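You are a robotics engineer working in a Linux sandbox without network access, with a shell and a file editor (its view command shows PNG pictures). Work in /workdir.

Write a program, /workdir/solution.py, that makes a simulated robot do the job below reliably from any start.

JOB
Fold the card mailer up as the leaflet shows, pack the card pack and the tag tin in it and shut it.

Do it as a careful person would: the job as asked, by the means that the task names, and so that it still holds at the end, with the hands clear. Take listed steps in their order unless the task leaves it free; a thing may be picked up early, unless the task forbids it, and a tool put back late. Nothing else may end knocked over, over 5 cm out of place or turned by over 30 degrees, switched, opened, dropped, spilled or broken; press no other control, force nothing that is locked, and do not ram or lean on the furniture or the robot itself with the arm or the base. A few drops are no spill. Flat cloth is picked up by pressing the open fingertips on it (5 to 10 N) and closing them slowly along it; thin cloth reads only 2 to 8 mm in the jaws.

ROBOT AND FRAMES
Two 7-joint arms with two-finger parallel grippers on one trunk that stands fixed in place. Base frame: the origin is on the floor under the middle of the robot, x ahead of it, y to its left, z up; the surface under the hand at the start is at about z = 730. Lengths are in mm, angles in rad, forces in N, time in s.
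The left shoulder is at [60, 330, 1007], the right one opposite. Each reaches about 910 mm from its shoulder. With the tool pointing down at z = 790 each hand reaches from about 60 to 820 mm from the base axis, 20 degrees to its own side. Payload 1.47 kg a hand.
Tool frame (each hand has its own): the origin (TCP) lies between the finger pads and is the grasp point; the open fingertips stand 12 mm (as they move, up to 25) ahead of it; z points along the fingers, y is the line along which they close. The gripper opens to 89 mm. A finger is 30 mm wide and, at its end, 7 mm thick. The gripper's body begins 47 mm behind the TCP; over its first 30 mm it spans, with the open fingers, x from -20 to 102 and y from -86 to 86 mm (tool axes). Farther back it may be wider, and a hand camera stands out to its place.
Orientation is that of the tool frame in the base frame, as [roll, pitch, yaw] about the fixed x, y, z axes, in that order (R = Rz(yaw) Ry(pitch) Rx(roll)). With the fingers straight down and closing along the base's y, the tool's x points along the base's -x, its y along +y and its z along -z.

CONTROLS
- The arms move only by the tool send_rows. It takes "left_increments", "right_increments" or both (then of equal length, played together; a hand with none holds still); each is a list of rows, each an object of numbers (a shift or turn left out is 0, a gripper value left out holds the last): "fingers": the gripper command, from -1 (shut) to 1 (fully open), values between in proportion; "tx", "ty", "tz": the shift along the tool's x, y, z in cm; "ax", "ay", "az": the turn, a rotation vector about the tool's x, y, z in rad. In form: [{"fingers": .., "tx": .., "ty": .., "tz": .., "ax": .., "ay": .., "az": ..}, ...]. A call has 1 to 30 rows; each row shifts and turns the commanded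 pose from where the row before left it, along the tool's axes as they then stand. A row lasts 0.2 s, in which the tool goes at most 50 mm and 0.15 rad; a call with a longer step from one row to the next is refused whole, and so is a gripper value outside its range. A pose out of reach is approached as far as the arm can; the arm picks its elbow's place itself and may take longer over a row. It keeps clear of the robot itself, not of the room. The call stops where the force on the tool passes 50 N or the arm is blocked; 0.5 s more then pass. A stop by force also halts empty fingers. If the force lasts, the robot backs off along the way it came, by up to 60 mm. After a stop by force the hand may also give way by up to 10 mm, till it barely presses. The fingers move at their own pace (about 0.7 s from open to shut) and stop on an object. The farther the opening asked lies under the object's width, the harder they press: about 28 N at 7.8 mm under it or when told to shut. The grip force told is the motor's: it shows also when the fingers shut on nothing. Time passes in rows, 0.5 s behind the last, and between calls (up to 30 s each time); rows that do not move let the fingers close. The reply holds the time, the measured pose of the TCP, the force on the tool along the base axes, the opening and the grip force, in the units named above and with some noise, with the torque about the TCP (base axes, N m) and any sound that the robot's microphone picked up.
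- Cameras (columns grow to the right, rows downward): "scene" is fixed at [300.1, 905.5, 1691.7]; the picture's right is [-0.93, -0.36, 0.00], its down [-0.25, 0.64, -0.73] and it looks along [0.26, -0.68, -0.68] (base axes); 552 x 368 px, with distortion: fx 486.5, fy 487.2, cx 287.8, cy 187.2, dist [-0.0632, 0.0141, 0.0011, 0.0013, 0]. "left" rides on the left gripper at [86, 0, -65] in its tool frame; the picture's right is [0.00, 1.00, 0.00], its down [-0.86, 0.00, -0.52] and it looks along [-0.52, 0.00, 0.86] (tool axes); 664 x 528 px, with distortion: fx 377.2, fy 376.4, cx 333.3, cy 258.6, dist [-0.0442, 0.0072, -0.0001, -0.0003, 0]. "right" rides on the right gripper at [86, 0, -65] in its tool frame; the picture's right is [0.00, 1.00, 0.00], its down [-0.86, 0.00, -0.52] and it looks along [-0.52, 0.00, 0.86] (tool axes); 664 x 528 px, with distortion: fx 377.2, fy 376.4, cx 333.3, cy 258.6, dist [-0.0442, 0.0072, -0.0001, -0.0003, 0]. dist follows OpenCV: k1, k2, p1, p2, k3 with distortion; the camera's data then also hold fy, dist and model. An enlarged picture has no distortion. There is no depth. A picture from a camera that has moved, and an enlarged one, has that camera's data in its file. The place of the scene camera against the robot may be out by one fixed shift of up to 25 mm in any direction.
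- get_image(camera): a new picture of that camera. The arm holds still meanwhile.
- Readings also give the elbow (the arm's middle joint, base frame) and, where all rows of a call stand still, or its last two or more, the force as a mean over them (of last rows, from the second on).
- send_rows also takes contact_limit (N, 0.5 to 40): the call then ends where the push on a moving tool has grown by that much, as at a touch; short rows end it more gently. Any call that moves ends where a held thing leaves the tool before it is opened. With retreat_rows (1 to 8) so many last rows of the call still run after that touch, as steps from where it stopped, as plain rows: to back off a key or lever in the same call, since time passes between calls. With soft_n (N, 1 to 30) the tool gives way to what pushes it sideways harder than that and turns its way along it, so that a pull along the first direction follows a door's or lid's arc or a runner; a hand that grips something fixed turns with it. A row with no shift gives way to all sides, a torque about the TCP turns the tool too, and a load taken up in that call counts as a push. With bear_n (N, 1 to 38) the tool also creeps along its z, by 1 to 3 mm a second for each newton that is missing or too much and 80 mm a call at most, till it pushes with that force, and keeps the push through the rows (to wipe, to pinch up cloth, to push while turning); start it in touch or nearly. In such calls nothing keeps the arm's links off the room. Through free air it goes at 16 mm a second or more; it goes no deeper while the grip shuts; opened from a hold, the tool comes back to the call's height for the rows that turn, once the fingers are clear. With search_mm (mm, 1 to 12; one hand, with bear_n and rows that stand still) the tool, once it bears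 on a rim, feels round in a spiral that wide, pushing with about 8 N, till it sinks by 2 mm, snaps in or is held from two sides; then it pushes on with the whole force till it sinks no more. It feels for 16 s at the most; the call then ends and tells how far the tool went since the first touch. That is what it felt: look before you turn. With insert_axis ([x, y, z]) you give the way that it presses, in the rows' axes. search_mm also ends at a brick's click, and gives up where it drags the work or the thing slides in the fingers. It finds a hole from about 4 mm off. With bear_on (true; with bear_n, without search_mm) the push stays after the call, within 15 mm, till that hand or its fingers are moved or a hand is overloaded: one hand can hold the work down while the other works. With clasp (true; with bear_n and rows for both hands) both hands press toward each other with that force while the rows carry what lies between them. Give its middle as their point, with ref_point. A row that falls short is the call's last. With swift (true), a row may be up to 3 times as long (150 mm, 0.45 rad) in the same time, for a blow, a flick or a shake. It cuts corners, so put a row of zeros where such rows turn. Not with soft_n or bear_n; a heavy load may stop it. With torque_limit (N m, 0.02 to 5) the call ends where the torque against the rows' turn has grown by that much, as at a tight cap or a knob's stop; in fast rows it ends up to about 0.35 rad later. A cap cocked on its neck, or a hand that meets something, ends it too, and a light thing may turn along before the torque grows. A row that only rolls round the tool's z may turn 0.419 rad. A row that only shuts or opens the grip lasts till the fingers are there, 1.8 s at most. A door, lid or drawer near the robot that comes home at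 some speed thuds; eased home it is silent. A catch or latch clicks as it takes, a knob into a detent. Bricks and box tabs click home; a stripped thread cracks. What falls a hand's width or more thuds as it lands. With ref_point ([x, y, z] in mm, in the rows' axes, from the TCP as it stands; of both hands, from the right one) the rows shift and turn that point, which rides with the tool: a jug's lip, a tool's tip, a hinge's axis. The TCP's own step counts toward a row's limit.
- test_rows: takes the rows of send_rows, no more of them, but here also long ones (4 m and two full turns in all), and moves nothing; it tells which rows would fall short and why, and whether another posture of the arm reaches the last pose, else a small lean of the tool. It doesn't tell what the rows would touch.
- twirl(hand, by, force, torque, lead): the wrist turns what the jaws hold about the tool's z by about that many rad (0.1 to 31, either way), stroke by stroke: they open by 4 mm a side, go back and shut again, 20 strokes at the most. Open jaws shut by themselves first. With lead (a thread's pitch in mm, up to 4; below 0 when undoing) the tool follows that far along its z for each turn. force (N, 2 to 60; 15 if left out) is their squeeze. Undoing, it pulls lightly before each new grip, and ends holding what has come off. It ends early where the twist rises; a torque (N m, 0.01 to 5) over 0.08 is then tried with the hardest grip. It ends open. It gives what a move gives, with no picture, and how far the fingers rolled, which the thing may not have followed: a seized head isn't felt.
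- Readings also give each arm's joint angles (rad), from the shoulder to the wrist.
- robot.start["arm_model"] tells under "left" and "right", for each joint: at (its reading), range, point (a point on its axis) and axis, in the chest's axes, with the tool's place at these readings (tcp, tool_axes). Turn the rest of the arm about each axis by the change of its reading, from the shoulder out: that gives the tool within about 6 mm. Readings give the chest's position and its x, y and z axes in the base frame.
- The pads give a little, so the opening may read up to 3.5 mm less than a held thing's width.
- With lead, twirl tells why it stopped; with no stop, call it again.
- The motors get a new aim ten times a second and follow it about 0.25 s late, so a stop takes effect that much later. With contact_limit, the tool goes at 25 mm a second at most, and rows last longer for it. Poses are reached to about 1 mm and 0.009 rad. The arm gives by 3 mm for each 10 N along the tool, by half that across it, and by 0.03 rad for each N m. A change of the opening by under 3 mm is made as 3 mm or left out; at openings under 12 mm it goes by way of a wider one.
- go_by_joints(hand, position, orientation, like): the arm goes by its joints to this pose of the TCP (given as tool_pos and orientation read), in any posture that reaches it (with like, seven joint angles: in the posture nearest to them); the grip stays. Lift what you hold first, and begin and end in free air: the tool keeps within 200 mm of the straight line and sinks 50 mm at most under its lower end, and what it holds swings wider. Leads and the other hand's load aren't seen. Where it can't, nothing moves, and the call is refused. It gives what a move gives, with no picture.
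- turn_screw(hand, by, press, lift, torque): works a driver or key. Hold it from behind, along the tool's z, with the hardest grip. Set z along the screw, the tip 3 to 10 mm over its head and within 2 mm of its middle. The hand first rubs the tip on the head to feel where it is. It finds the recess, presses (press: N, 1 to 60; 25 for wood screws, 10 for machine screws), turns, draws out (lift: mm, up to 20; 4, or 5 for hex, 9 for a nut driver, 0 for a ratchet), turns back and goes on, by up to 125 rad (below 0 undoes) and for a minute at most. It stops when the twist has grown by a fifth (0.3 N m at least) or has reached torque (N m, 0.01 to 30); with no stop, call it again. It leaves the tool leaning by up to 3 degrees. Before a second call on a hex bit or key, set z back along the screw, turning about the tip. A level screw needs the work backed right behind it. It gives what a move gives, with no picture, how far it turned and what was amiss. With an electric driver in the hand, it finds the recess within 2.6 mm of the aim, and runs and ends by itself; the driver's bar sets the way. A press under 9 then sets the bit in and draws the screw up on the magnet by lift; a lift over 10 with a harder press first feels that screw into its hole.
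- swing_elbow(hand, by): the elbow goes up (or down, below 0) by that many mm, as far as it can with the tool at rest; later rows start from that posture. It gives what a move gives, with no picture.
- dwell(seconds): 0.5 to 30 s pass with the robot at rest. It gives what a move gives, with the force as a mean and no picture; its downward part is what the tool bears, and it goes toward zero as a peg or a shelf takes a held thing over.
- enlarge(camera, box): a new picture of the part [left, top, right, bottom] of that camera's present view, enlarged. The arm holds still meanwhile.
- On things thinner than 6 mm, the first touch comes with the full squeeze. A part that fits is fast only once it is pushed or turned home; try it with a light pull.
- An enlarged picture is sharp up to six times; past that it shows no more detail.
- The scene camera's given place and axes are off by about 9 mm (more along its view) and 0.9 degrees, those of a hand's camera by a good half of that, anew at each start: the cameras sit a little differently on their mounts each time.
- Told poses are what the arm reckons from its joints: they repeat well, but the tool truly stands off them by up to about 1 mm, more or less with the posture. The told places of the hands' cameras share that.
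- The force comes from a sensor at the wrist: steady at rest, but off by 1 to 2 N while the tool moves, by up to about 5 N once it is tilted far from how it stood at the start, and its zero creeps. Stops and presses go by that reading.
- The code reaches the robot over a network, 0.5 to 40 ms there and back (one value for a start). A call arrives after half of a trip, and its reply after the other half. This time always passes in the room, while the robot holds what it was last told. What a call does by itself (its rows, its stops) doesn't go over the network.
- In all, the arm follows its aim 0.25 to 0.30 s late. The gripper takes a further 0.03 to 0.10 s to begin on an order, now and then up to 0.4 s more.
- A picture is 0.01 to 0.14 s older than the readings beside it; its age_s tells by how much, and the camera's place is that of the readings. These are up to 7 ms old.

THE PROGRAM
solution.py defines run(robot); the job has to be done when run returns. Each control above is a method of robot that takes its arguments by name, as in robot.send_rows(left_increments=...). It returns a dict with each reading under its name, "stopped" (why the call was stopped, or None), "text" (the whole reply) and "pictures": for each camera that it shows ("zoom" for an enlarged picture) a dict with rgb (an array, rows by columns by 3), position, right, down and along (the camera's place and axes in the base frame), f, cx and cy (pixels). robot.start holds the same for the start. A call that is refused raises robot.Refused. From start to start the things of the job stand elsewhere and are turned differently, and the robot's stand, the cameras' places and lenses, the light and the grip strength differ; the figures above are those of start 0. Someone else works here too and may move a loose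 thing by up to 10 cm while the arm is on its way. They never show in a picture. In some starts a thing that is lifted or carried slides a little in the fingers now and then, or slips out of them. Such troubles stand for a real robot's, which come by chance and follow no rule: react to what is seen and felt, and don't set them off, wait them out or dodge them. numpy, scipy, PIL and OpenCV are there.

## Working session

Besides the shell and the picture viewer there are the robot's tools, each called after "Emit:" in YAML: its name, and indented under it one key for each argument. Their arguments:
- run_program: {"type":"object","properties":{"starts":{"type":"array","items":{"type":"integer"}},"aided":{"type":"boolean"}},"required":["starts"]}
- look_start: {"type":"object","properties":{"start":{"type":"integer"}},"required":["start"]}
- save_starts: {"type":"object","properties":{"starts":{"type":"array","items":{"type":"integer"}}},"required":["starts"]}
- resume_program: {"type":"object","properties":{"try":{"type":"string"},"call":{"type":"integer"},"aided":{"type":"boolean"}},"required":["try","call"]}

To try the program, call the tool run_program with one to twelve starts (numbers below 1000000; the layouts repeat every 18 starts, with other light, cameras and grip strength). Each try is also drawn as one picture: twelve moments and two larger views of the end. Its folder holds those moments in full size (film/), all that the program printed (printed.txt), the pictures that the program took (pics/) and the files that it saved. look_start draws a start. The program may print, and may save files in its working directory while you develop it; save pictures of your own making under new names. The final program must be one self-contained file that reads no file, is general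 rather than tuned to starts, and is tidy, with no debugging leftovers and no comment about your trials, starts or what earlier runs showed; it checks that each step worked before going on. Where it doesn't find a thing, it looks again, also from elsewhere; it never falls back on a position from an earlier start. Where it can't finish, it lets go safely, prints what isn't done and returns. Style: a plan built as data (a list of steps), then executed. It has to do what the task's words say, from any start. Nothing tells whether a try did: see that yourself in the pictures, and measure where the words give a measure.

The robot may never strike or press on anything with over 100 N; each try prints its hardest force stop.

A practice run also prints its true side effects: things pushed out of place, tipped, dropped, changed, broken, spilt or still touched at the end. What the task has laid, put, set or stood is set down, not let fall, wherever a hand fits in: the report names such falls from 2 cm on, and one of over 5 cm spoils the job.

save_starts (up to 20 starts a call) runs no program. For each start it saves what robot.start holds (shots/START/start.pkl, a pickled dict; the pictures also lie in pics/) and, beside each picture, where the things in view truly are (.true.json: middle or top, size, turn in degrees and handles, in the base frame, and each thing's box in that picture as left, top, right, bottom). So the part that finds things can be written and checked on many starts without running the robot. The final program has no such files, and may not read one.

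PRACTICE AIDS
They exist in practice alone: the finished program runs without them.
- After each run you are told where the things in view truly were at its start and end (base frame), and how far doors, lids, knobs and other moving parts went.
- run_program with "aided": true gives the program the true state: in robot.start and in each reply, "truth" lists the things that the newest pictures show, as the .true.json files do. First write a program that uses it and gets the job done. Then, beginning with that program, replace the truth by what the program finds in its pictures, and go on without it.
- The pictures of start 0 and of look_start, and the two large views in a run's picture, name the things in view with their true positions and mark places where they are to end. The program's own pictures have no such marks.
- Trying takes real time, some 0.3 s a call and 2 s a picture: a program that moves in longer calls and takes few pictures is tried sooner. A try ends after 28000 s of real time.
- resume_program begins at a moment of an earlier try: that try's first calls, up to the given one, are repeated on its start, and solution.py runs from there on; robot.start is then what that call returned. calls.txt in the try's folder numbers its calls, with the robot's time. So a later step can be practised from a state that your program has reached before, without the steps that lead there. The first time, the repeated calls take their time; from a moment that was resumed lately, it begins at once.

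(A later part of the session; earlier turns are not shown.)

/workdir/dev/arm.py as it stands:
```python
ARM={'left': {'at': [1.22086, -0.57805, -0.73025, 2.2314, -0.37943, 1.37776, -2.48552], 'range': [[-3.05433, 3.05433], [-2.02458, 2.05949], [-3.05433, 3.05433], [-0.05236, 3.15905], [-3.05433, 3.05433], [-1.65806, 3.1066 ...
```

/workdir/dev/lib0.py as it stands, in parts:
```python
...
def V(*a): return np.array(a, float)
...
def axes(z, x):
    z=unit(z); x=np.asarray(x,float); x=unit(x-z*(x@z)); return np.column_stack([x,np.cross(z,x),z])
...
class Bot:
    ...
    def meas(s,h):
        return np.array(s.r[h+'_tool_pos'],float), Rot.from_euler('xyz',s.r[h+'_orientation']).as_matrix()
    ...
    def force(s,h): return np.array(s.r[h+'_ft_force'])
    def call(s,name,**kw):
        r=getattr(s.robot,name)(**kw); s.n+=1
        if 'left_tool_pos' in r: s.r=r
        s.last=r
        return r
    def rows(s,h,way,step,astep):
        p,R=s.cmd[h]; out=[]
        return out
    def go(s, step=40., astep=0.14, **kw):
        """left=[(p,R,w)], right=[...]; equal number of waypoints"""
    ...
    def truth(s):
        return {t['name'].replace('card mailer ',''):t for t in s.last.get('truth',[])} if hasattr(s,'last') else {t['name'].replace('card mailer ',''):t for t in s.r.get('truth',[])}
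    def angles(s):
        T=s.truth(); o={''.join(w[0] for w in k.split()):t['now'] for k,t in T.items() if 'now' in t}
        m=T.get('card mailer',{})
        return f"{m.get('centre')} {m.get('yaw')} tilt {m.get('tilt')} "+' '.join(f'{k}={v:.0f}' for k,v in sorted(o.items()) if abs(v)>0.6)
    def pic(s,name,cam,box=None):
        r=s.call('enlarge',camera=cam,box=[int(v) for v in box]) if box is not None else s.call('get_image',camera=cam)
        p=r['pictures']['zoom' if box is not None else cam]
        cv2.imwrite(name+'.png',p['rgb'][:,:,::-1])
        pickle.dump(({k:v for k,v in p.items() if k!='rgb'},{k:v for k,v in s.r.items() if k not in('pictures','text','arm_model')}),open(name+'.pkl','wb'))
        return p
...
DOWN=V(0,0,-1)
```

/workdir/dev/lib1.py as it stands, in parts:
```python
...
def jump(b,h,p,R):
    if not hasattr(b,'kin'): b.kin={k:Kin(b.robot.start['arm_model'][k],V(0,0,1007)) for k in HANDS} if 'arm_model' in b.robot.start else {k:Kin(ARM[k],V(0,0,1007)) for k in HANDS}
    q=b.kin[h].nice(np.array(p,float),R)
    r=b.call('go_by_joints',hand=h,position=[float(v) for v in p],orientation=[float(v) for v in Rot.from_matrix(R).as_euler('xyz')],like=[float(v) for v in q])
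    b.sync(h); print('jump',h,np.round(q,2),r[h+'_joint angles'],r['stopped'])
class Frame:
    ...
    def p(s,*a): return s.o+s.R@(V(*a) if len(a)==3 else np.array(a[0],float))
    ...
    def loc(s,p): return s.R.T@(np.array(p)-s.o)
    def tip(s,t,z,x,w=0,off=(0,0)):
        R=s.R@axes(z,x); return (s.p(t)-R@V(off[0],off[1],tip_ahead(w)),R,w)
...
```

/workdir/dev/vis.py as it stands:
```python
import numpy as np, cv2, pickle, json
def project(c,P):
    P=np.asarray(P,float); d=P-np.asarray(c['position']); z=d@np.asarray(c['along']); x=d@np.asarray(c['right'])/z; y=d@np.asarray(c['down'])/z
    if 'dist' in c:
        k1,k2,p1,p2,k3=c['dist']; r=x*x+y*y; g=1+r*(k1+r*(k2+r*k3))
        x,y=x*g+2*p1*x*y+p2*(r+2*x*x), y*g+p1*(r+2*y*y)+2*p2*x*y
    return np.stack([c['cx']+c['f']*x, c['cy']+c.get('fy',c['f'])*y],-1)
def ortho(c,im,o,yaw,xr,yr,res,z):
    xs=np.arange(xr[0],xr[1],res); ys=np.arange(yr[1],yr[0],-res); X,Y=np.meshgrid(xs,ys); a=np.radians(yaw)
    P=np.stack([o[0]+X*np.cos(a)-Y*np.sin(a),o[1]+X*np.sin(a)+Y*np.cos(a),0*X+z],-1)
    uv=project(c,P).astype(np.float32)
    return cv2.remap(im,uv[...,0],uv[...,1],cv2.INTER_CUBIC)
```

View /tmp/a.png

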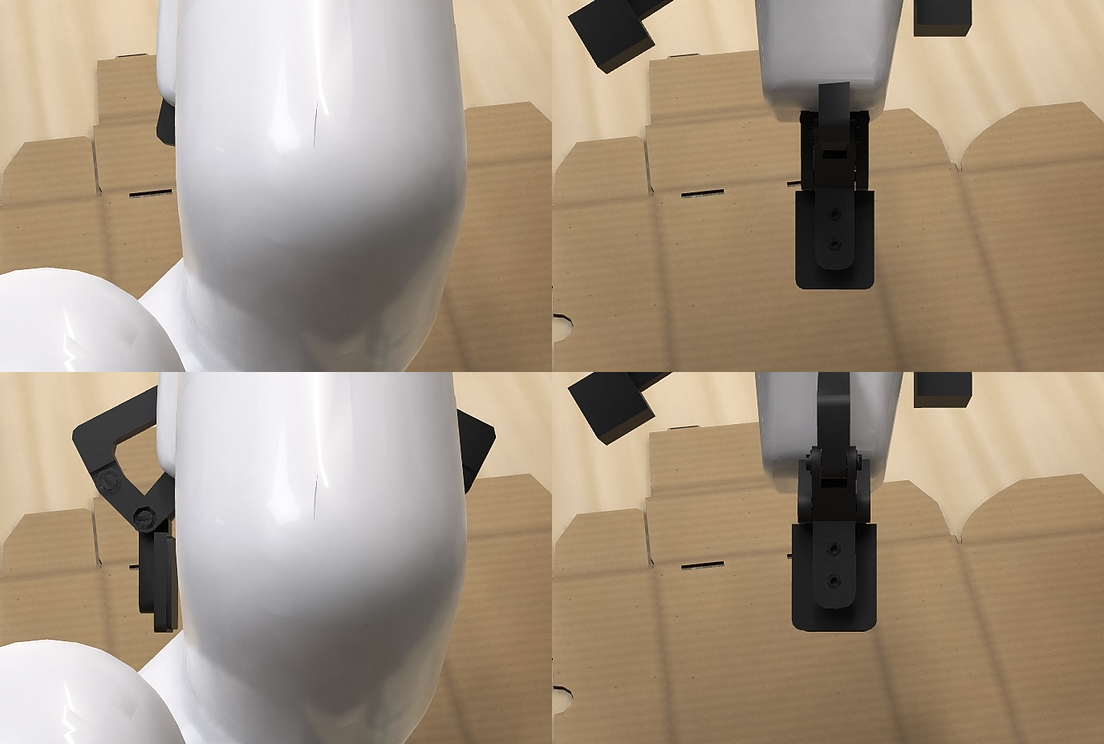

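```bash
cd /workdir; cat runs/014_start3/printed.txt | cut -c1-220; cat dev/e8.py; echo; cat runs/013_start3/printed.txt | cut -c1-200 | tail -20; python3 - <<'E'
import sys; sys.path.insert(0,'dev')
from arm import ARM
for k,v in ARM['right'].items(): print(k,v)
E
```

```text
jump left [ 0.29  0.14 -0.03  2.12  0.61  0.88  1.36] [0.272, 0.147, -0.01, 2.119, 0.611, 0.885, 1.368] None
hold [-3.6 16.7] [57. 22.] [459.0, 46.0, 731.0] -94.0 tilt 0 fw=22
jump right [ 0.99 -0.4   0.17  2.68 -0.65  0.67  0.1 ] [0.984, -0.401, 0.175, 2.681, -0.649, 0.675, 0.11] None
under [-0.5  0.7] [-141.   26.] [459.0, 46.0, 731.0] -94.0 tilt 0 fw=22
140 [ 6.5 16.1] [-24.  70.] [471.0, 44.0, 731.0] -90.0 tilt 0 fw=123
160 [-6.1 10.5] [-24.  48.] [472.0, 44.0, 731.0] -90.0 tilt 0 fw=139 lfe=-8 rfe=-8
170 [-9.5 21.8] [-21.  44.] [472.0, 44.0, 731.0] -90.0 tilt 0 fw=146 lfe=-23 rfe=-23
176 [-9.6 26.7] [-20.  42.] [472.0, 44.0, 731.0] -90.0 tilt 0 fw=150 lfe=-37 rfe=-37
181 [-6.  24.5] [-17.  38.] [472.0, 44.0, 731.0] -90.0 tilt 0 fw=160 lfe=-73 rfe=-73
  rel [-0.3  0.6] [-109.   58.] [472.0, 44.0, 731.0] -90.0 tilt 0 fw=88 lfe=-35 rfe=-35
  dwell [-0.4  0.5] [-109.   58.] [472.0, 44.0, 731.0] -90.0 tilt 0 fw=88 lfe=-35 rfe=-35
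180 [-6.4 23. ] [-17.  38.] [472.0, 44.0, 731.0] -90.0 tilt 0 fw=160 lfe=-74 rfe=-74
  rel [-0.5  0.8] [-109.   58.] [472.0, 44.0, 731.0] -90.0 tilt 0 fw=90 lfe=-37 rfe=-37
def run(robot):
    b=Bot(robot); F=Frame((459,46),-94.2)
    def st(tag,h='right'):
        print(tag,np.round(F.R.T@b.force(h),1)[1:],np.round(F.loc(b.meas(h)[0])[1:]),b.angles())
    zl=(0.5,0,-1)
    b.go(right=(b.cmd['right'][0]+V(0,-50,150),None),left=(V(400,400,1000),None))
    P=F.tip((-70,55,150),zl,(-1,0,0)); jump(b,'left',P[0],P[1])
    b.go(left=[F.tip((-70,55,14),zl,(-1,0,0),80)]*3); b.go(left=F.tip((-70,55,0),zl,(-1,0,0),80),step=4); st('hold','left')
    def K(a,r,lean):
        c,s=np.cos(np.radians(a)),np.sin(np.radians(a)); u=V(0,-c,s); n=V(0,s,c)
        z=V(-0.1,np.sin(np.radians(lean)),-np.cos(np.radians(lean)))
        return F.tip(V(70,-61.5,1.4)+r*u-1.4*n,z,(-1,0,0),0,(0,7))
    lean=lambda a:float(np.interp(a,[20,60,100,150],[45,40,15,0]))
    P=K(60,200,30); jump(b,'right',P[0],P[1])
    def arc(a0,a1,r=50): return [K(x,r,lean(x)) for x in np.linspace(a0,a1,int(abs(a1-a0)/5)+2)]
    b.go(right=[K(30,110,45),K(14,72,45),K(14,58,45)],step=20); st('under')
    b.go(right=[K(30,57,45),K(45,54,42)]+arc(60,140)); st('140')
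    for a in (160,170,176,181):
        b.go(right=arc(a-10,a)); st(f'{a}')
    b.zoom('z1',F.p(40,-30,30),90)
    b.go(right=arc(180,60)); st('  rel')
    b.call('dwell',seconds=3); st('  dwell')
    b.go(right=arc(60,180)); st('180')
    b.go(right=arc(180,60)); st('  rel')

  held [-2.7 -0.5] [-98.  62.] [472.0, 41.0, 732.0] -88.0 tilt 0 fw=53
NOTE ["right hand out of reach, approached as far as the arm can: row 1 (row 1: the arm would meet the robot's body; short by 10.0 mm and 0.087 rad)"]
  rel [-2.6 -0.5] [-98.  62.] [472.0, 41.0, 732.0] -88.0 tilt 0 fw=53
NOTE ["right hand out of reach, approached as far as the arm can: row 10 (row 10: the arm would meet the robot's body; short by 5.0 mm and 0.052 rad)"]
140 [-0.8  0.6] [-101.   62.] [473.0, 41.0, 731.0] -88.0 tilt 0 fw=28
NOTE ["right hand out of reach, approached as far as the arm can: row 1 (row 1: the arm would meet the robot's body; short by 15.0 mm and 0.122 rad)"]
160 [-0.6  0.8] [-102.   62.] [473.0, 41.0, 731.0] -88.0 tilt 0 fw=28
NOTE ["right hand out of reach, approached as far as the arm can: row 1 (row 1: the arm would meet the robot's body; short by 16.0 mm and 0.122 rad)"]
170 [-0.6  0.6] [-102.   62.] [473.0, 41.0, 731.0] -88.0 tilt 0 fw=28
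NOTE ["right hand out of reach, approached as far as the arm can: row 1 (row 1: the arm would meet the robot's body; short by 17.0 mm and 0.122 rad)"]
176 [-0.6  0.6] [-102.   62.] [473.0, 41.0, 731.0] -88.0 tilt 0 fw=28
NOTE ["right hand out of reach, approached as far as the arm can: row 1 (row 1: the arm would meet the robot's body; short by 17.0 mm and 0.122 rad)"]
181 [-0.6  0.6] [-102.   62.] [473.0, 41.0, 731.0] -88.0 tilt 0 fw=28
NOTE ["right hand out of reach, approached as far as the arm can: row 1 (row 1: the arm would meet the robot's body; short by 18.0 mm and 0.122 rad)"]
  rel [-0.6  0.5] [-102.   62.] [473.0, 41.0, 731.0] -87.0 tilt 0 fw=28
  dwell [-0.8  0.7] [-102.   62.] [472.0, 41.0, 731.0] -87.0 tilt 0 fw=28
NOTE ["right hand out of reach, approached as far as the arm can: row 5 (row 5: the arm would meet the robot's body; short by 5.0 mm and 0.052 rad)"]
180 [-0.6  0.5] [-95.  64.] [472.0, 41.0, 731.0] -87.0 tilt 0 fw=28
NOTE ["right hand out of reach, approached as far as the arm can: row 1 (row 1: the arm would meet the robot's body; short by 17.0 mm and 0.122 rad)"]
  rel [-0.6  0.6] [-95.  64.] [472.0, 41.0, 731.0] -87.0 tilt 0 fw=28
at [0.30351, 0.00716, 0.18937, 1.81148, -0.00314, 1.32156, -2.64714]
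range [[-3.05433, 3.05433], [-2.02458, 2.05949], [-3.05433, 3.05433], [-0.05236, 3.15905], [-3.05433, 3.05433], [-1.65806, 3.10669], [-3.05433, 3.05433]]
point [[60.0, -330.0, 0.0], [60.0, -330.0, 0.0], [62.0, -329.4, 293.0], [108.3, -304.5, 292.6], [417.5, -138.4, 283.8], [417.5, -138.4, 283.8], [484.6, -102.5, 186.9]]
axis [[0.0, 0.0, 1.0], [-0.2988, 0.9543, 0.0], [0.0069, 0.0022, 1.0], [-0.4732, 0.881, 0.0014], [0.8539, 0.459, -0.2452], [-0.4739, 0.8806, -0.0017], [0.0021, -0.0008, -1.0]]
slides [False, False, False, False, False, False, False]
tcp [485.0, -102.6, 37.1]
tool_axes [[-1.0, 0.0008, -0.0021], [0.0008, 1.0, -0.0008], [0.0021, -0.0008, -1.0]]
```

```bash
cd /workdir; python3 - <<'E'
import cv2,numpy as np,pickle,sys,json,glob
sys.path.insert(0,'dev')
from vis import *
tiles=[]
for k in range(18):
    s=pickle.load(open(f'shots/{k}/start.pkl','rb'))
    c=s['pictures']['scene']
    T={t['name']:t for t in json.load(open(glob.glob(f'shots/{k}/pics/*scene.true.json')[0]))['things']}
    m=T.get('card mailer')
    res=5
    im=ortho(c,np.ascontiguousarray(c['rgb'][:,:,::-1]),(0,0),-90,(-650,650),(150,1100),res,731)
    im=np.ascontiguousarray(im)
    for x in (300,400,500,600,700,800,900): cv2.line(im,(0,int((1100-x)/res)),(6,int((1100-x)/res)),(0,0,255),1); 
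    for x in (300,500,700,900): cv2.putText(im,str(x),(8,int((1100-x)/res)+4),0,0.33,(0,0,255),1)
    cv2.line(im,(130,185),(130,190),(0,0,255),1)
    cv2.putText(im,str(k),(235,14),0,0.5,(255,0,0),2)
    tiles.append(im)
    print(k,m and (m['centre'][:2],m['yaw']),[T[n]['centre'][:2] if n in T else None for n in('card pack','tag tin')],np.round(s['left_tool_pos']),np.round(s['right_tool_pos']),s.get('chest position'))
tiles+= [np.zeros_like(tiles[0])]*2
cv2.imwrite('/tmp/a.png',np.vstack([np.hstack(tiles[i*5:i*5+5]) for i in range(4)]))
print(s.keys())
E
```

```text
0 ([582.0, 71.0], -57.0) [[573.0, 360.0], [617.0, -325.0]] [ 427.  178. 1036.] [ 437. -153. 1044.] [-0.1, -0.1, 1007.2]
1 ([551.0, -29.0], -117.0) [[575.0, 329.0], [618.0, -317.0]] [ 420.  195. 1054.] [ 428. -178. 1052.] [0.0, 0.1, 1007.1]
2 ([453.0, 27.0], -59.0) [[524.0, 372.0], [546.0, -242.0]] [ 420.  195. 1059.] [ 441. -142. 1025.] [-0.0, -0.0, 1006.8]
3 ([460.0, 53.0], -94.0) [[536.0, 424.0], [560.0, -211.0]] [ 404.  225. 1032.] [ 485. -102. 1044.] [0.0, 0.0, 1006.9]
4 ([463.0, 53.0], -93.0) [[545.0, 360.0], [565.0, -277.0]] [ 439.  236. 1060.] [ 449. -110. 1034.] [-0.0, 0.1, 1006.8]
5 ([555.0, -3.0], -101.0) [[596.0, 290.0], [632.0, -329.0]] [523. 747. 973.] [ 570. -300.  993.] [0.0, 0.1, 1007.0]
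6 ([398.0, 33.0], -108.0) [[469.0, 413.0], [519.0, -233.0]] [ 385.  258. 1073.] [ 380.  -94. 1072.] [0.0, -0.1, 1007.2]
7 ([446.0, 111.0], -119.0) [[486.0, 425.0], [549.0, -181.0]] [ 499.  429. 1046.] [ 449. -113. 1008.] [-0.1, 0.0, 1007.0]
8 ([482.0, -89.0], -60.0) [[531.0, 279.0], [502.0, -366.0]] [ 444.  130. 1040.] [ 406. -222. 1071.] [0.1, -0.1, 1007.0]
9 ([544.0, 113.0], -58.0) [[585.0, 413.0], [632.0, -201.0]] [462. 248. 985.] [ 452. -100.  994.] [0.2, 0.1, 1007.1]
10 ([539.0, -70.0], 31.0) [[564.0, 295.0], [530.0, -338.0]] [517. 115. 967.] [ 427. -178. 1023.] [0.0, -0.1, 1007.0]
11 ([559.0, 27.0], -119.0) [[648.0, 336.0], [599.0, -310.0]] [343. 614. 985.] [ 424. -186. 1043.] [-0.1, 0.1, 1007.1]
12 ([573.0, -30.0], -81.0) [[652.0, 276.0], [661.0, -371.0]] [ 458.  658. 1009.] [ 413. -208. 1033.] [0.1, 0.1, 1007.1]
13 ([449.0, 48.0], -62.0) [[518.0, 355.0], [513.0, -232.0]] [555. 334. 996.] [ 443. -137. 1027.] [-0.1, -0.0, 1007.1]
14 ([578.0, 150.0], -58.0) [[586.0, 396.0], [619.0, -247.0]] [441. 302. 986.] [ 447. -120. 1009.] [0.0, 0.0, 1007.0]
15 ([555.0, 54.0], -58.0) [[637.0, 398.0], [627.0, -274.0]] [476. 285. 997.] [ 471. -643. 1018.] [-0.2, -0.2, 1007.1]
16 ([482.0, 66.0], -96.0) [[598.0, 388.0], [616.0, -249.0]] [ 449.  290. 1027.] [ 479. -632.  984.] [0.1, 0.0, 1007.0]
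17 ([483.0, 50.0], -108.0) [[532.0, 350.0], [583.0, -319.0]] [ 395.  242. 1072.] [ 380.  -96. 1072.] [0.0, -0.1, 1007.1]
dict_keys(['stopped', 'text', 'clock', 'left_tool_pos', 'left_orientation', 'left_ft_force', 'left_torque', 'left_opening', 'left_gripper_force', 'left_joint angles', 'left_elbow', 'right_tool_pos', 'right_orientation', 'right_ft_force', 'right_torque', 'right_opening', 'right_gripper_force', 'right_joint angles', 'right_elbow', 'chest position', 'chest axes', 'pictures', 'arm_model'])
```

View /tmp/a.png

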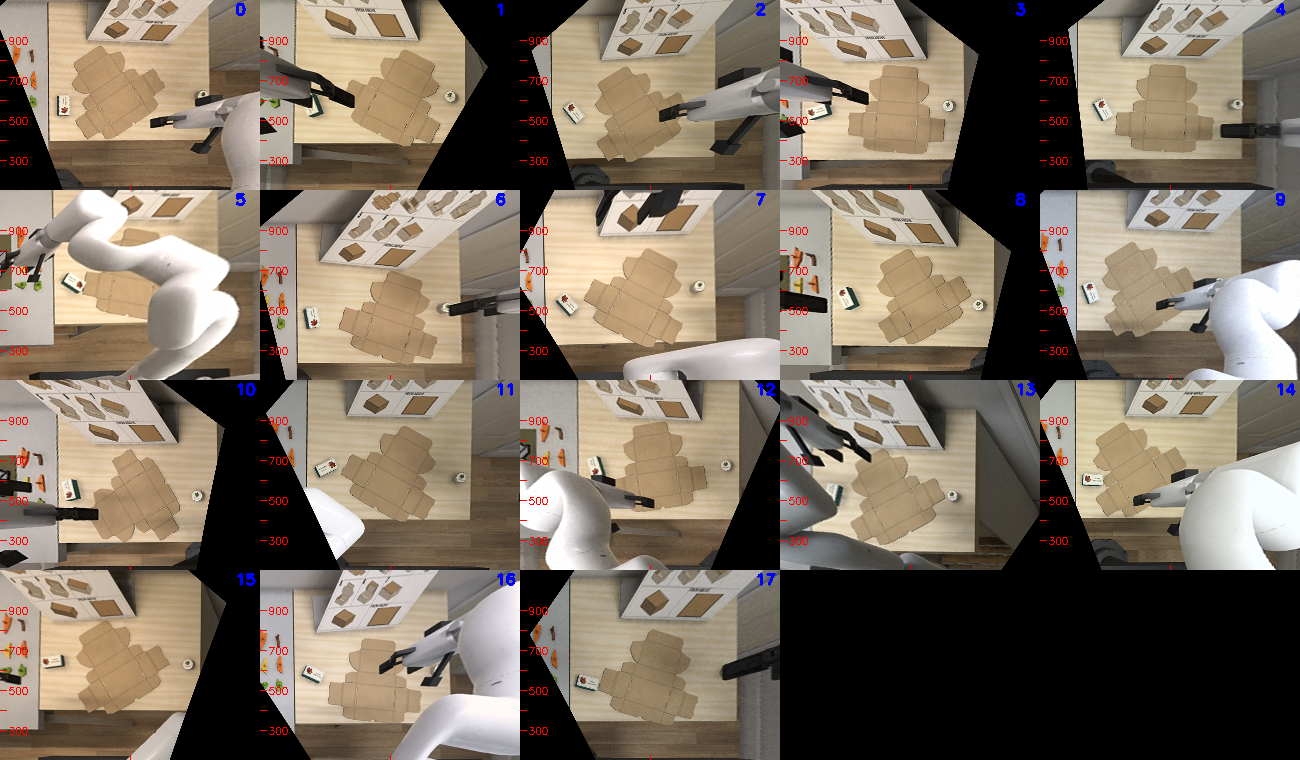

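```bash
cd /workdir; cat > dev/e10.py <<'E'
UP=V(0,0,1)
def fine_frame(b):
    T=b.truth(); m=T['card mailer']; return Frame(m['centre'][:2],m['yaw'])
def run(robot):
    b=Bot(robot); F=Frame((460,53),-94.3)
    def st(tag,h='right'):
        print(tag,np.round(F.R.T@b.force(h),1),np.round(F.loc(b.meas(h)[0])-F.loc(b.cmd[h][0]),1),b.angles())
    def hold(X,Y,z,x,n=35):
        P=F.tip((X,Y,120),z,x,88.9); jump(b,'left',P[0],P[1])
        b.go(left=[F.tip((X,Y,8),z,x,88.9)]); b.go(left=F.tip((X,Y,-1),z,x,88.9),step=4)
        b.call('send_rows',left_increments=[{}]*4,bear_n=n,bear_on=True); st('hold','left'); print(b.r['left_torque'])
    def pad(P,e,al,x,w=30):
        al=np.radians(al); z=-e*np.sin(al)+DOWN*np.cos(al); sy=np.sign(axes(z,x)[:,1]@e)
        return F.tip(P,z,x,w,(0,sy*(w/2+1)))
    def lift(H,e,R,x,dl,angs,al=6):
        def P(a,d):
            a=np.radians(a); return pad(H+(R-d)*(e*np.cos(a)+UP*np.sin(a))+1.4*UP-0.9*(UP*np.cos(a)-e*np.sin(a)),e,al,x)
        Q=pad(H+(R+8)*e+100*UP,e,al,x); jump(b,'right',Q[0],Q[1])
        b.go(right=[pad(H+(R+8)*e+40*UP,e,al,x),pad(H+(R+8)*e+5*UP,e,al,x)],step=20); st('air')
        b.go(right=pad(H+(R+8)*e+0*UP,e,al,x),step=2); st('table')
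        for d in (0,dl/2,dl): b.go(right=P(0,d),step=2); st(f' d={d}')
        a0=0
        for a in angs:
            b.go(right=[P(t,dl) for t in np.linspace(a0,a,4)[1:]],step=6); st(f' a={a}'); a0=a
        b.go(right=[P(a,-15),(F.p(H+(R+25)*e+170*UP),None)]); st(' rel')
    b.go(right=(V(400,-250,1000),None))
    hold(35,22,(0,-0.15,-1),(0,1,0))
    lift(V(35,-61.5,0),V(0,-1,0),63,V(-1,0,0),5,(5,12,25,45))
    b.go(left=(b.cmd['left'][0]+V(0,0,60),None))
    hold(10,0,(0,0,-1),(0,1,0))
    lift(V(103.2,0,0),V(1,0,0),132,V(0,1,0),4,(4,10,20,35))
E
cat dev/lib0.py dev/arm.py dev/lib1.py dev/e10.py > solution.py
```

```text
(no output)
```

Emit:
run_program:
  starts: [3]
  aided: true

```text
start 3: the program ran to its end; ended at 74 s after 36 calls; force stops 1, the hardest at 50 N; side effects: mailer is still touched; picture: runs/016_start3/film.png
truly, at the start (base frame, mm): card mailer middle [460.0, 53.0, 731.0], turned -94.0 degrees; card pack middle [536.0, 424.0, 739.0], turned -73.0 degrees; card mailer inside top [464.0, 53.0, 733.0], turned -94.0 degrees; tag tin middle [560.0, -211.0, 739.0], turned -87.0 degrees; card mailer left front ear middle [378.0, 187.0, 731.0], turned to -0.0 degrees (shut 90.0, open 0.0); card mailer left wall top middle [473.0, 222.0, 731.0], turned to 0.0 degrees (shut 90.0, open 0.0); card mailer left outer wall middle [470.0, 187.0, 731.0], turned to 0.0 degrees (shut 90.0, open 0.0); card mailer left inner wall middle [475.0, 256.0, 731.0], turned to 0.0 degrees (shut 90.0, open 0.0); card mailer right wall top middle [447.0, -117.0, 731.0], turned to 0.0 degrees (shut 90.0, open 0.0); card mailer right outer wall middle [449.0, -82.0, 731.0], turned to 0.0 degrees (shut 90.0, open 0.0); card mailer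 right back ear middle [541.0, -81.0, 731.0], turned to 0.0 degrees (shut 90.0, open 0.0); card mailer right inner wall middle [444.0, -151.0, 731.0], turned to 0.0 degrees (shut 90.0, open 0.0); card mailer right front ear middle [359.0, -67.0, 731.0], turned to -0.0 degrees (shut 90.0, open 0.0); card mailer left back ear middle [561.0, 173.0, 731.0], turned to 0.0 degrees (shut 90.0, open 0.0); card mailer front wall middle [367.0, 60.0, 731.0], turned to 0.0 degrees (shut 90.0, open 0.0); card mailer right lid wing middle [636.0, -76.0, 731.0], turned to 0.0 degrees (shut 90.0, open 0.0)
truly, at the end (base frame, mm): card mailer middle [463.0, 51.0, 731.0], turned -94.0 degrees; card pack middle [536.0, 424.0, 739.0], turned -73.0 degrees; card mailer inside top [467.0, 51.0, 733.0], turned -94.0 degrees; tag tin middle [560.0, -211.0, 739.0], turned -87.0 degrees; card mailer front wall middle [370.0, 58.0, 732.0], turned to 0.2 degrees (shut 90.0, open 0.0); card mailer back wall middle [556.0, 45.0, 731.0], turned to -0.0 degrees (shut 90.0, open 0.0); card mailer right outer wall middle [453.0, -83.0, 732.0], turned to 0.1 degrees (shut 90.0, open 0.0); card mailer left outer wall middle [472.0, 186.0, 732.0], turned to 0.0 degrees (shut 90.0, open 0.0); card mailer right front ear middle [362.0, -69.0, 732.0], turned to 0.0 degrees (shut 90.0, open 0.0); card mailer right back ear middle [545.0, -82.0, 732.0], turned to 0.0 degrees (shut 90.0, open 0.0); card mailer right wall top middle [451.0, -118.0, 732.0], turned to -0.0 degrees (shut 90.0, open 0.0); card mailer left front ear middle [380.0, 185.0, 732.0], turned to 0.0 degrees (shut 90.0, open 0.0); card mailer left back ear middle [563.0, 172.0, 732.0], turned to 0.0 degrees (shut 90.0, open 0.0);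 card mailer left wall top middle [475.0, 221.0, 732.0], turned to -0.0 degrees (shut 90.0, open 0.0); card mailer lid middle [647.0, 39.0, 731.0], turned to 0.0 degrees (shut 90.0, open 0.0); card mailer right inner wall middle [449.0, -152.0, 732.0], turned to -0.0 degrees (shut 90.0, open 0.0)
truly, parts that move: card mailer left front ear turns from 90 (shut) to 0 (open) degrees: -0 at the start, -0 to -0 on the way, 0 at the end; card mailer left wall top turns from 90 (shut) to 0 (open) degrees: 0 at the start, 0 to 0 on the way, -0 at the end; card mailer left outer wall turns from 90 (shut) to 0 (open) degrees: 0 at the start, 0 to 0.1 on the way, 0 at the end; card mailer left inner wall turns from 90 (shut) to 0 (open) degrees: 0 at the start, 0 to 0 on the way, 0 at the end; card mailer right wall top turns from 90 (shut) to 0 (open) degrees: 0 at the start, 0 to 0 on the way, -0 at the end; card mailer right outer wall turns from 90 (shut) to 0 (open) degrees: 0 at the start, 0 to 0.1 on the way, 0.1 at the end; card mailer right back ear turns from 90 (shut) to 0 (open) degrees: 0 at the start, 0 to 0 on the way, 0 at the end; card mailer right inner wall turns from 90 (shut) to 0 (open) degrees: 0 at the start, 0 to 0 on the way, -0 at the end
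82 0.06 1.06 0.5 ] [0.581, 0.393, 0.031, 1.819, 0.077, 1.061, 0.496] None
hold [ -6.7 -11.7  36.6] [1.8 1.2 4.3] [461.0, 52.0, 731.0] -94.0 tilt 0 
[0.64, -0.41, 0.15]
jump right [ 0.95  0.07 -0.01  2.32 -0.14  0.7  -0.45] [0.777, 0.072, 0.162, 2.318, -0.154, 0.705, -0.442] None
air [-0.1 -0.1  0.1] [-0.1 -0.1 -0.1] [461.0, 52.0, 731.0] -94.0 tilt 0 
table [-0.1 -0.8  2.2] [-0.7 -0.3  0.6] [461.0, 52.0, 731.0] -94.0 tilt 0 
 d=0 [-0.3 -1.4  2.4] [-0.6 -0.4  0.3] [461.0, 52.0, 731.0] -94.0 tilt 0 
 d=2.5 [-0.6 -2.6  2.6] [-0.3 -1.1  0.2] [461.0, 52.0, 731.0] -94.0 tilt 0 
 d=5 [ 1.4 -6.9  5. ] [-0.5 -3.1 -0. ] [461.0, 52.0, 731.0] -94.0 tilt 0 
 a=5 [-0.6 -4.1 -0.7] [-0.  -2.8 -2. ] [462.0, 51.0, 731.0] -94.0 tilt 0 fw=2
 a=12 [0. 0. 0.] [ 0.1 -0.1 -0.6] [462.0, 51.0, 731.0] -94.0 tilt 0 
 a=25 [ 0.  -0.1  0.1] [-0.6 -0.3 -0. ] [462.0, 51.0, 731.0] -94.0 tilt 0 
 a=45 [-0.1 -0.   0. ] [-0.3 -0.3  0. ] [462.0, 51.0, 731.0] -94.0 tilt 0 
 rel [-0.3  0.1  0.3] [-0.7  0.5 -0.9] [462.0, 51.0, 731.0] -94.0 tilt 0 
jump left [ 0.63  0.2  -0.    2.11  0.    0.83  0.55] [0.609, 0.204, 0.016, 2.108, -0.007, 0.829, 0.553] None
hold [ 0.1 -0.2  1. ] [1.8 2.  3.7] [462.0, 51.0, 731.0] -94.0 tilt 0 
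[-0.06, 0.0, 0.0]
jump right [ 0.38 -0.04 -0.03  2.45  0.15  0.7   0.31] [0.761, -0.103, 0.223, 2.335, -0.094, 0.894, -0.358] stopped (left hand): the arm was blocked (hand on something outside); the commanded pose is now the measured one
NOTE ['right hand out of reach, approached as far as the arm can: row 2 (row 2: the arm would meet the other arm; short by 20.0 mm and 0.122 rad)']
air [ 0.  -0.1  0.1] [0. 0. 0.] [463.0, 51.0, 731.0] -94.0 tilt 0 
table [0.  0.  0.2] [-162.  -140.7  141.5] [463.0, 51.0, 731.0] -94.0 tilt 0 
 d=0 [ 0.1 -0.1  0.2] [-155.3 -148.6  139.9] [463.0, 51.0, 731.0] -94.0 tilt 0 
 d=2.0 [0.2 0.  0.4] [-154.7 -150.3  139.9] [463.0, 51.0, 731.0] -94.0 tilt 0 
 d=4 [ 0.  -0.2  0.2] [-153.  -152.6  139.6] [463.0, 51.0, 731.0] -94.0 tilt 0 
 a=4 [0.2 0.1 0.1] [-152.9 -154.6  139.7] [463.0, 51.0, 731.0] -94.0 tilt 0 
 a=10 [0.2 0.1 0.1] [-152.7 -158.   138.7] [463.0, 51.0, 731.0] -94.0 tilt 0 
 a=20 [0.4 0.  0.2] [-149.2 -167.6  138. ] [463.0, 51.0, 731.0] -94.0 tilt 0 
 a=35 [ 0.5 -0.1  0.3] [-138.2 -187.4  134.1] [463.0, 51.0, 731.0] -94.0 tilt 0 
NOTE ['right hand out of reach, approached as far as the arm can: row 3 (row 3: the arm would meet the other arm; short by 37.0 mm and 0.0 rad)']
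 rel [0.2 0.  0.3] [0. 0. 0.] [463.0, 51.0, 731.0] -94.0 tilt 0
```

```bash
cd /workdir; cat runs/016_start3/calls.txt | cut -c1-150 | sed -n 1,40p; head -c 400 runs/016_start3/printed.txt
```

```text
1 1.8 s send_rows
2 5.8 s go_by_joints
3 7.0 s send_rows
4 8.2 s send_rows
5 9.5 s send_rows
6 13.1 s go_by_joints
7 14.8 s send_rows
8 16.0 s send_rows
9 17.6 s send_rows
10 18.5 s send_rows
11 19.5 s send_rows
12 20.6 s send_rows
13 21.8 s send_rows
14 23.0 s send_rows
15 24.7 s send_rows
16 26.9 s send_rows
17 27.9 s send_rows
18 29.0 s go_by_joints
19 30.1 s send_rows
20 31.3 s send_rows
21 32.4 s send_rows
22 33.4 s go_by_joints
23 35.2 s send_rows
24 41.7 s send_rows
25 48.3 s send_rows
26 54.9 s send_rows
27 61.4 s send_rows
28 64.0 s send_rows
29 65.5 s send_rows
30 66.3 s send_rows
31 67.1 s send_rows
32 68.2 s send_rows
33 69.4 s send_rows
34 71.2 s send_rows
35 72.9 s send_rows
36 74.1 s send_rows
jump left [0.56 0.39 0.05 1.82 0.06 1.06 0.5 ] [0.581, 0.393, 0.031, 1.819, 0.077, 1.061, 0.496] None
hold [ -6.7 -11.7  36.6] [1.8 1.2 4.3] [461.0, 52.0, 731.0] -94.0 tilt 0 
[0.64, -0.41, 0.15]
jump right [ 0.95  0.07 -0.01  2.32 -0.14  0.7  -0.45] [0.777, 0.072, 0.162, 2.318, -0.154, 0.705, -0.442] None
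air [-0.1 -0.1  0.1] [-0.1 -0.1 -0.1] [461.0, 52.0, 731.0] -94.0 tilt 0 
table [-0.1 -0.8  2
```

View /workdir/runs/016_start3/film.png

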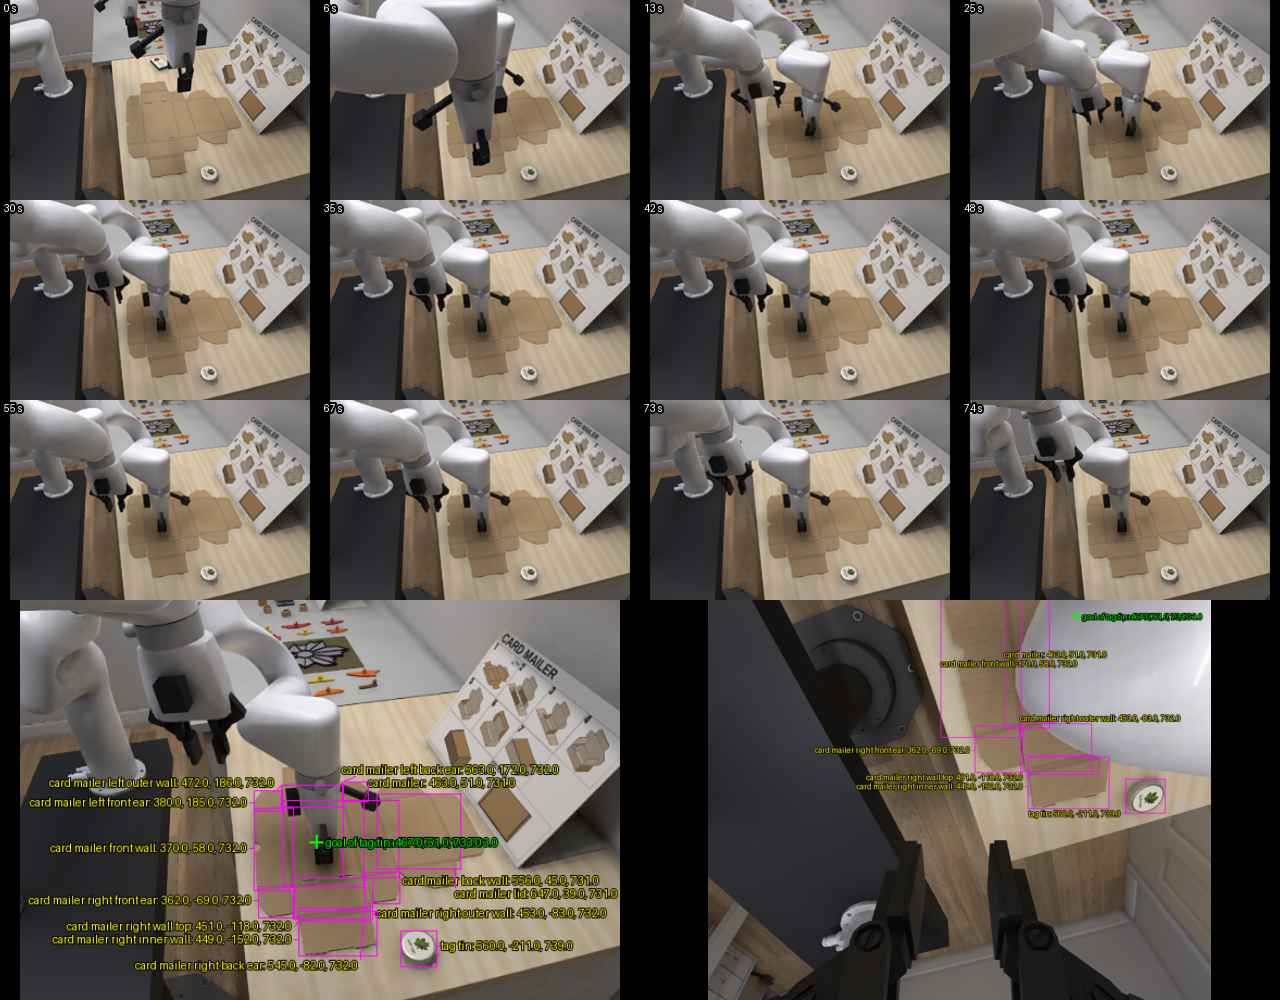

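```bash
cd /workdir; cat > dev/e11.py <<'E'
UP=V(0,0,1)
def run(robot):
    b=Bot(robot)
    def test(h,way):
        p0,R0=b.cmd[h]; rows=[]
        for p,R in way:
            t=R0.T@(p-p0)/10; rv=Rot.from_matrix(R0.T@R).as_rotvec()
            rows.append({k:float(v) for k,v in dict(tx=t[0],ty=t[1],tz=t[2],ax=rv[0],ay=rv[1],az=rv[2]).items()}); p0,R0=p,R
        return b.call('test_rows',**{h+'_increments':rows})['text']
    b.go(left=(V(400,450,1050),None))
    R=axes(DOWN,(0,1,0)); jump(b,'right',V(400,-100,850),R)
    b.go(right=[(None,None,20)]*3)
    import re
    first=True
    for al in (0,25,45,60):
      for y in (0,-80,-160):
        a=np.radians(al); R=axes((np.sin(a),0,-np.cos(a)),(0,1,0))
        xs=list(range(340,100,-10))
        t=test('right',[(V(400,y,800),R),(V(360,y,742),R)]+[(V(x,y,742),R) for x in xs])
        if first: print(t[:500]); first=False
        m=re.search(r'row (\d+)[^\n]{0,70}',t)
        print(al,y,xs[int(m.group(1))-3] if m else None,m.group(0) if m else '')
    # look at the gripper
    jump(b,'right',V(480,-60,930),axes((0,0,-1),(0,1,0)))
    jump(b,'left',V(480,170,1010),axes((0,-1,-0.55),(0,0,1)))
    b.pic('g20','left'); b.go(right=[(None,None,89)]*4); b.pic('g89','left')
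    jump(b,'right',V(480,-60,930),axes((0,0,-1),(1,0,0))); b.pic('gx','left')
E
cat dev/lib0.py dev/arm.py dev/lib1.py dev/e11.py > solution.py
```

```text
(no output)
```

Emit:
run_program:
  starts: [6]

```text
start 6: the program ran to its end; ended at 15 s after 22 calls; force stops 0; side effects: none; picture: runs/017_start6/film.png
truly, at the start (base frame, mm): card mailer middle [398.0, 33.0, 731.0], turned -108.0 degrees; card pack middle [469.0, 413.0, 739.0], turned 10.0 degrees; card mailer inside top [402.0, 32.0, 733.0], turned -108.0 degrees; tag tin middle [519.0, -233.0, 739.0], turned -112.0 degrees; card mailer right outer wall middle [356.0, -95.0, 731.0], turned to 0.0 degrees (shut 90.0, open 0.0); card mailer right wall top middle [345.0, -128.0, 731.0], turned to 0.0 degrees (shut 90.0, open 0.0); card mailer right back ear middle [445.0, -117.0, 731.0], turned to 0.0 degrees (shut 90.0, open 0.0); card mailer right inner wall middle [334.0, -161.0, 731.0], turned to 0.0 degrees (shut 90.0, open 0.0); card mailer left front ear middle [351.0, 183.0, 731.0], turned to -0.0 degrees (shut 90.0, open 0.0); card mailer left inner wall middle [462.0, 227.0, 731.0], turned to 0.0 degrees (shut 90.0, open 0.0); card mailer left wall top middle [451.0, 194.0, 731.0], turned to 0.0 degrees (shut 90.0, open 0.0); card mailer right front ear middle [271.0, -59.0, 731.0], turned to -0.0 degrees (shut 90.0, open 0.0); card mailer left outer wall middle [440.0, 161.0, 731.0], turned to 0.0 degrees (shut 90.0, open 0.0); card mailer back wall middle [486.0, 4.0, 731.0], turned to -0.0 degrees (shut 90.0, open 0.0); card mailer right lid wing middle [538.0, -135.0, 731.0], turned to 0.0 degrees (shut 90.0, open 0.0); card mailer front wall middle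 [310.0, 62.0, 731.0], turned to 0.0 degrees (shut 90.0, open 0.0)
truly, at the end (base frame, mm): card mailer middle [398.0, 33.0, 731.0], turned -108.0 degrees; card pack middle [469.0, 413.0, 739.0], turned 10.0 degrees; card mailer inside top [402.0, 32.0, 733.0], turned -108.0 degrees; tag tin middle [519.0, -233.0, 739.0], turned -112.0 degrees; card mailer back wall middle [486.0, 4.0, 731.0], turned to -0.0 degrees (shut 90.0, open 0.0); card mailer right back ear middle [445.0, -117.0, 731.0], turned to 0.0 degrees (shut 90.0, open 0.0); card mailer right lid wing middle [538.0, -135.0, 731.0], turned to 0.0 degrees (shut 90.0, open 0.0); card mailer lid middle [573.0, -25.0, 731.0], turned to 0.0 degrees (shut 90.0, open 0.0); card mailer right outer wall middle [356.0, -95.0, 731.0], turned to 0.0 degrees (shut 90.0, open 0.0); card mailer right wall top middle [345.0, -128.0, 731.0], turned to 0.0 degrees (shut 90.0, open 0.0); card mailer right inner wall middle [334.0, -161.0, 731.0], turned to 0.0 degrees (shut 90.0, open 0.0); card mailer tuck flap middle [657.0, -53.0, 731.0], turned to -0.0 degrees (shut 90.0, open 0.0); card mailer left back ear middle [525.0, 125.0, 731.0], turned to 0.0 degrees (shut 90.0, open 0.0); card mailer left lid wing middle [610.0, 84.0, 731.0], turned to 0.0 degrees (shut 90.0, open 0.0); card mailer left wall top middle [451.0, 194.0, 731.0], turned to 0.0 degrees (shut 90.0, open 0.0); card mailer left outer wall middle [440.0, 161.0, 731.0], turned to 0.0 degrees (shut 90.0, open 0.0)
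truly, parts that move: card mailer right outer wall turns from 90 (shut) to 0 (open) degrees: 0 at the start, 0 to 0 on the way, 0 at the end; card mailer right wall top turns from 90 (shut) to 0 (open) degrees: 0 at the start, 0 to 0 on the way, 0 at the end; card mailer right back ear turns from 90 (shut) to 0 (open) degrees: 0 at the start, 0 to 0 on the way, 0 at the end; card mailer right inner wall turns from 90 (shut) to 0 (open) degrees: 0 at the start, 0 to 0 on the way, 0 at the end; card mailer left front ear turns from 90 (shut) to 0 (open) degrees: -0 at the start, -0 to -0 on the way, -0 at the end; card mailer left inner wall turns from 90 (shut) to 0 (open) degrees: 0 at the start, 0 to 0 on the way, 0 at the end; card mailer left wall top turns from 90 (shut) to 0 (open) degrees: 0 at the start, 0 to 0 on the way, 0 at the end; card mailer right front ear turns from 90 (shut) to 0 (open) degrees: -0 at the start, -0 to -0 on the way, -0 at the end
jump right [ 0.62 -0.01 -0.02  2.43 -0.    0.73 -0.98] [0.66, -0.014, -0.063, 2.428, -0.003, 0.724, -0.969] None
right hand would fall short: row 19, 20, 21, 22, 23, 24, 25, 26 (row 19: the arm would meet the robot's body; short by 9.0 mm and 0.0 rad; no clear posture reaches the last pose from here)
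0 0 180 row 19, 20, 21, 22, 23, 24, 25, 26 (row 19: the arm would meet the robot's b
0 -80 180 row 19, 20, 21, 22, 23, 24, 25, 26 (row 19: the arm would meet the robot's b
0 -160 180 row 19, 20, 21, 22, 23, 24, 25, 26 (row 19: the arm would meet the robot's b
25 0 180 row 19, 20, 21, 22, 23, 24, 25, 26 (row 19: the arm would meet the robot's b
25 -80 180 row 19, 20, 21, 22, 23, 24, 25, 26 (row 19: the arm would meet the robot's b
25 -160 180 row 19, 20, 21, 22, 23, 24, 25, 26 (row 19: the arm would meet the robot's b
45 0 240 row 13, 14, 15, 16, 17, 18, 19, 20, 21, 22, 23, 24, 25, 26 (row 13: the arm 
45 -80 240 row 13, 14, 15, 16, 17, 18, 19, 20, 21, 22, 23, 24, 25, 26 (row 13: the arm 
45 -160 240 row 13, 14, 15, 16, 17, 18, 19, 20, 21, 22, 23, 24, 25, 26 (row 13: the arm 
60 0 250 row 12, 13, 14, 15, 16, 17, 18, 19, 20, 21, 22, 23, 24, 25, 26 (row 12: the 
60 -80 250 row 12, 13, 14, 15, 16, 17, 18, 19, 20, 21, 22, 23, 24, 25, 26 (row 12: the 
60 -160 250 row 12, 13, 14, 15, 16, 17, 18, 19, 20, 21, 22, 23, 24, 25, 26 (row 12: the 
jump right [ 0.55  0.13  0.02  1.99 -0.    1.02 -1.  ] [0.635, 0.133, -0.066, 1.991, 0.009, 1.016, -1.004] None
jump left [-0.04 -0.06 -0.06  2.25  1.1   1.36 -2.17] [0.012, -0.059, -0.108, 2.25, 1.093, 1.353, -2.162] None
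jump right [ 0.58  0.13 -0.01  1.99  0.    1.02  0.57] [0.574, 0.133, -0.002, 1.99, -0.003, 1.019, 0.576] None
```

```bash
cd /workdir; cat > dev/model.py <<'E'
"""geometry shared by the local simulator"""
import numpy as np
def tip_ahead(w):
    s=(w/2-9)/55; return 55*np.sqrt(1-s*s)-29.9
def gripper_parts(w):
    """convex parts in the tool frame: name, 8+ vertices"""
    def box(x,y,z): return np.array([(a,b,c) for a in x for b in y for c in z],float)
    def prism(yz,hx): return np.array([(a,y,z) for a in(-hx,hx) for y,z in yz],float)
    t=tip_ahead(w); h=w/2; out=[]
    a=np.arctan2(h-9,t+29.9); el=np.array([35,-91])+56*np.array([np.sin(a+0.426),np.cos(a+0.426)])
    for s in(1,-1):
        S=np.array([1,s,1])
        out+=[('plate',box((-15,15),(h+.5,h+7.5),(t-40,t))*S),('bar',box((-8,8),(h+7,h+12.5),(t-42,t-8))*S),
              ('link',prism([(h+5,t-44),(h+13,t-40),(h+32,t-59),(h+27,t-67),(h+6,t-51)],12)*S),
              ('knuckle',prism([(h+31,t-58),(h+21,t-63),el-(8,6),el],6)*S),('knuckle',prism([el,el-(3,8),(35,-97),(33,-85)],6)*S),
              ('inner',prism([(h+16,t-49),(h+6,t-43),(14,-73),(25,-80)],13)*S)]
    out+=[('body',np.vstack([box((-20,20),(-40,40),(-47,)),box((-28,28),(-48,48),(-95,)),box((-37,37),(-37,37),(-150,))])),
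          ('blackbox',box((-53,-28),(-20,20),(-125,-74))),('camera',box((68,104),(-20,20),(-90,-56))),
          ('bracket',np.vstack([box((70,80),(-8,8),(-85,)),box((30,40),(-8,8),(-135,-120))]))]
    return out
E
python3 - <<'E'
import cv2,numpy as np,pickle,sys
sys.path.insert(0,'dev')
from vis import *; from model import *
from scipy.spatial.transform import Rotation as Rot
ims=[]
for n in ['g20','g89','gx']:
    c,r=pickle.load(open(f'runs/017_start6/{n}.pkl','rb')); im=cv2.imread(f'runs/017_start6/{n}.png')
    R=Rot.from_euler('xyz',r['right_orientation']).as_matrix(); p=np.array(r['right_tool_pos'])
    for nm,v in gripper_parts(r['right_opening']):
        uv=project(c,v@R.T+p); cv2.polylines(im,[cv2.convexHull(uv.astype(np.int32))],True,(0,255,0),1)
    ims.append(im[:430,110:560])
cv2.imwrite('/tmp/a.png',np.hstack(ims))
E
```

```text
(no output)
```

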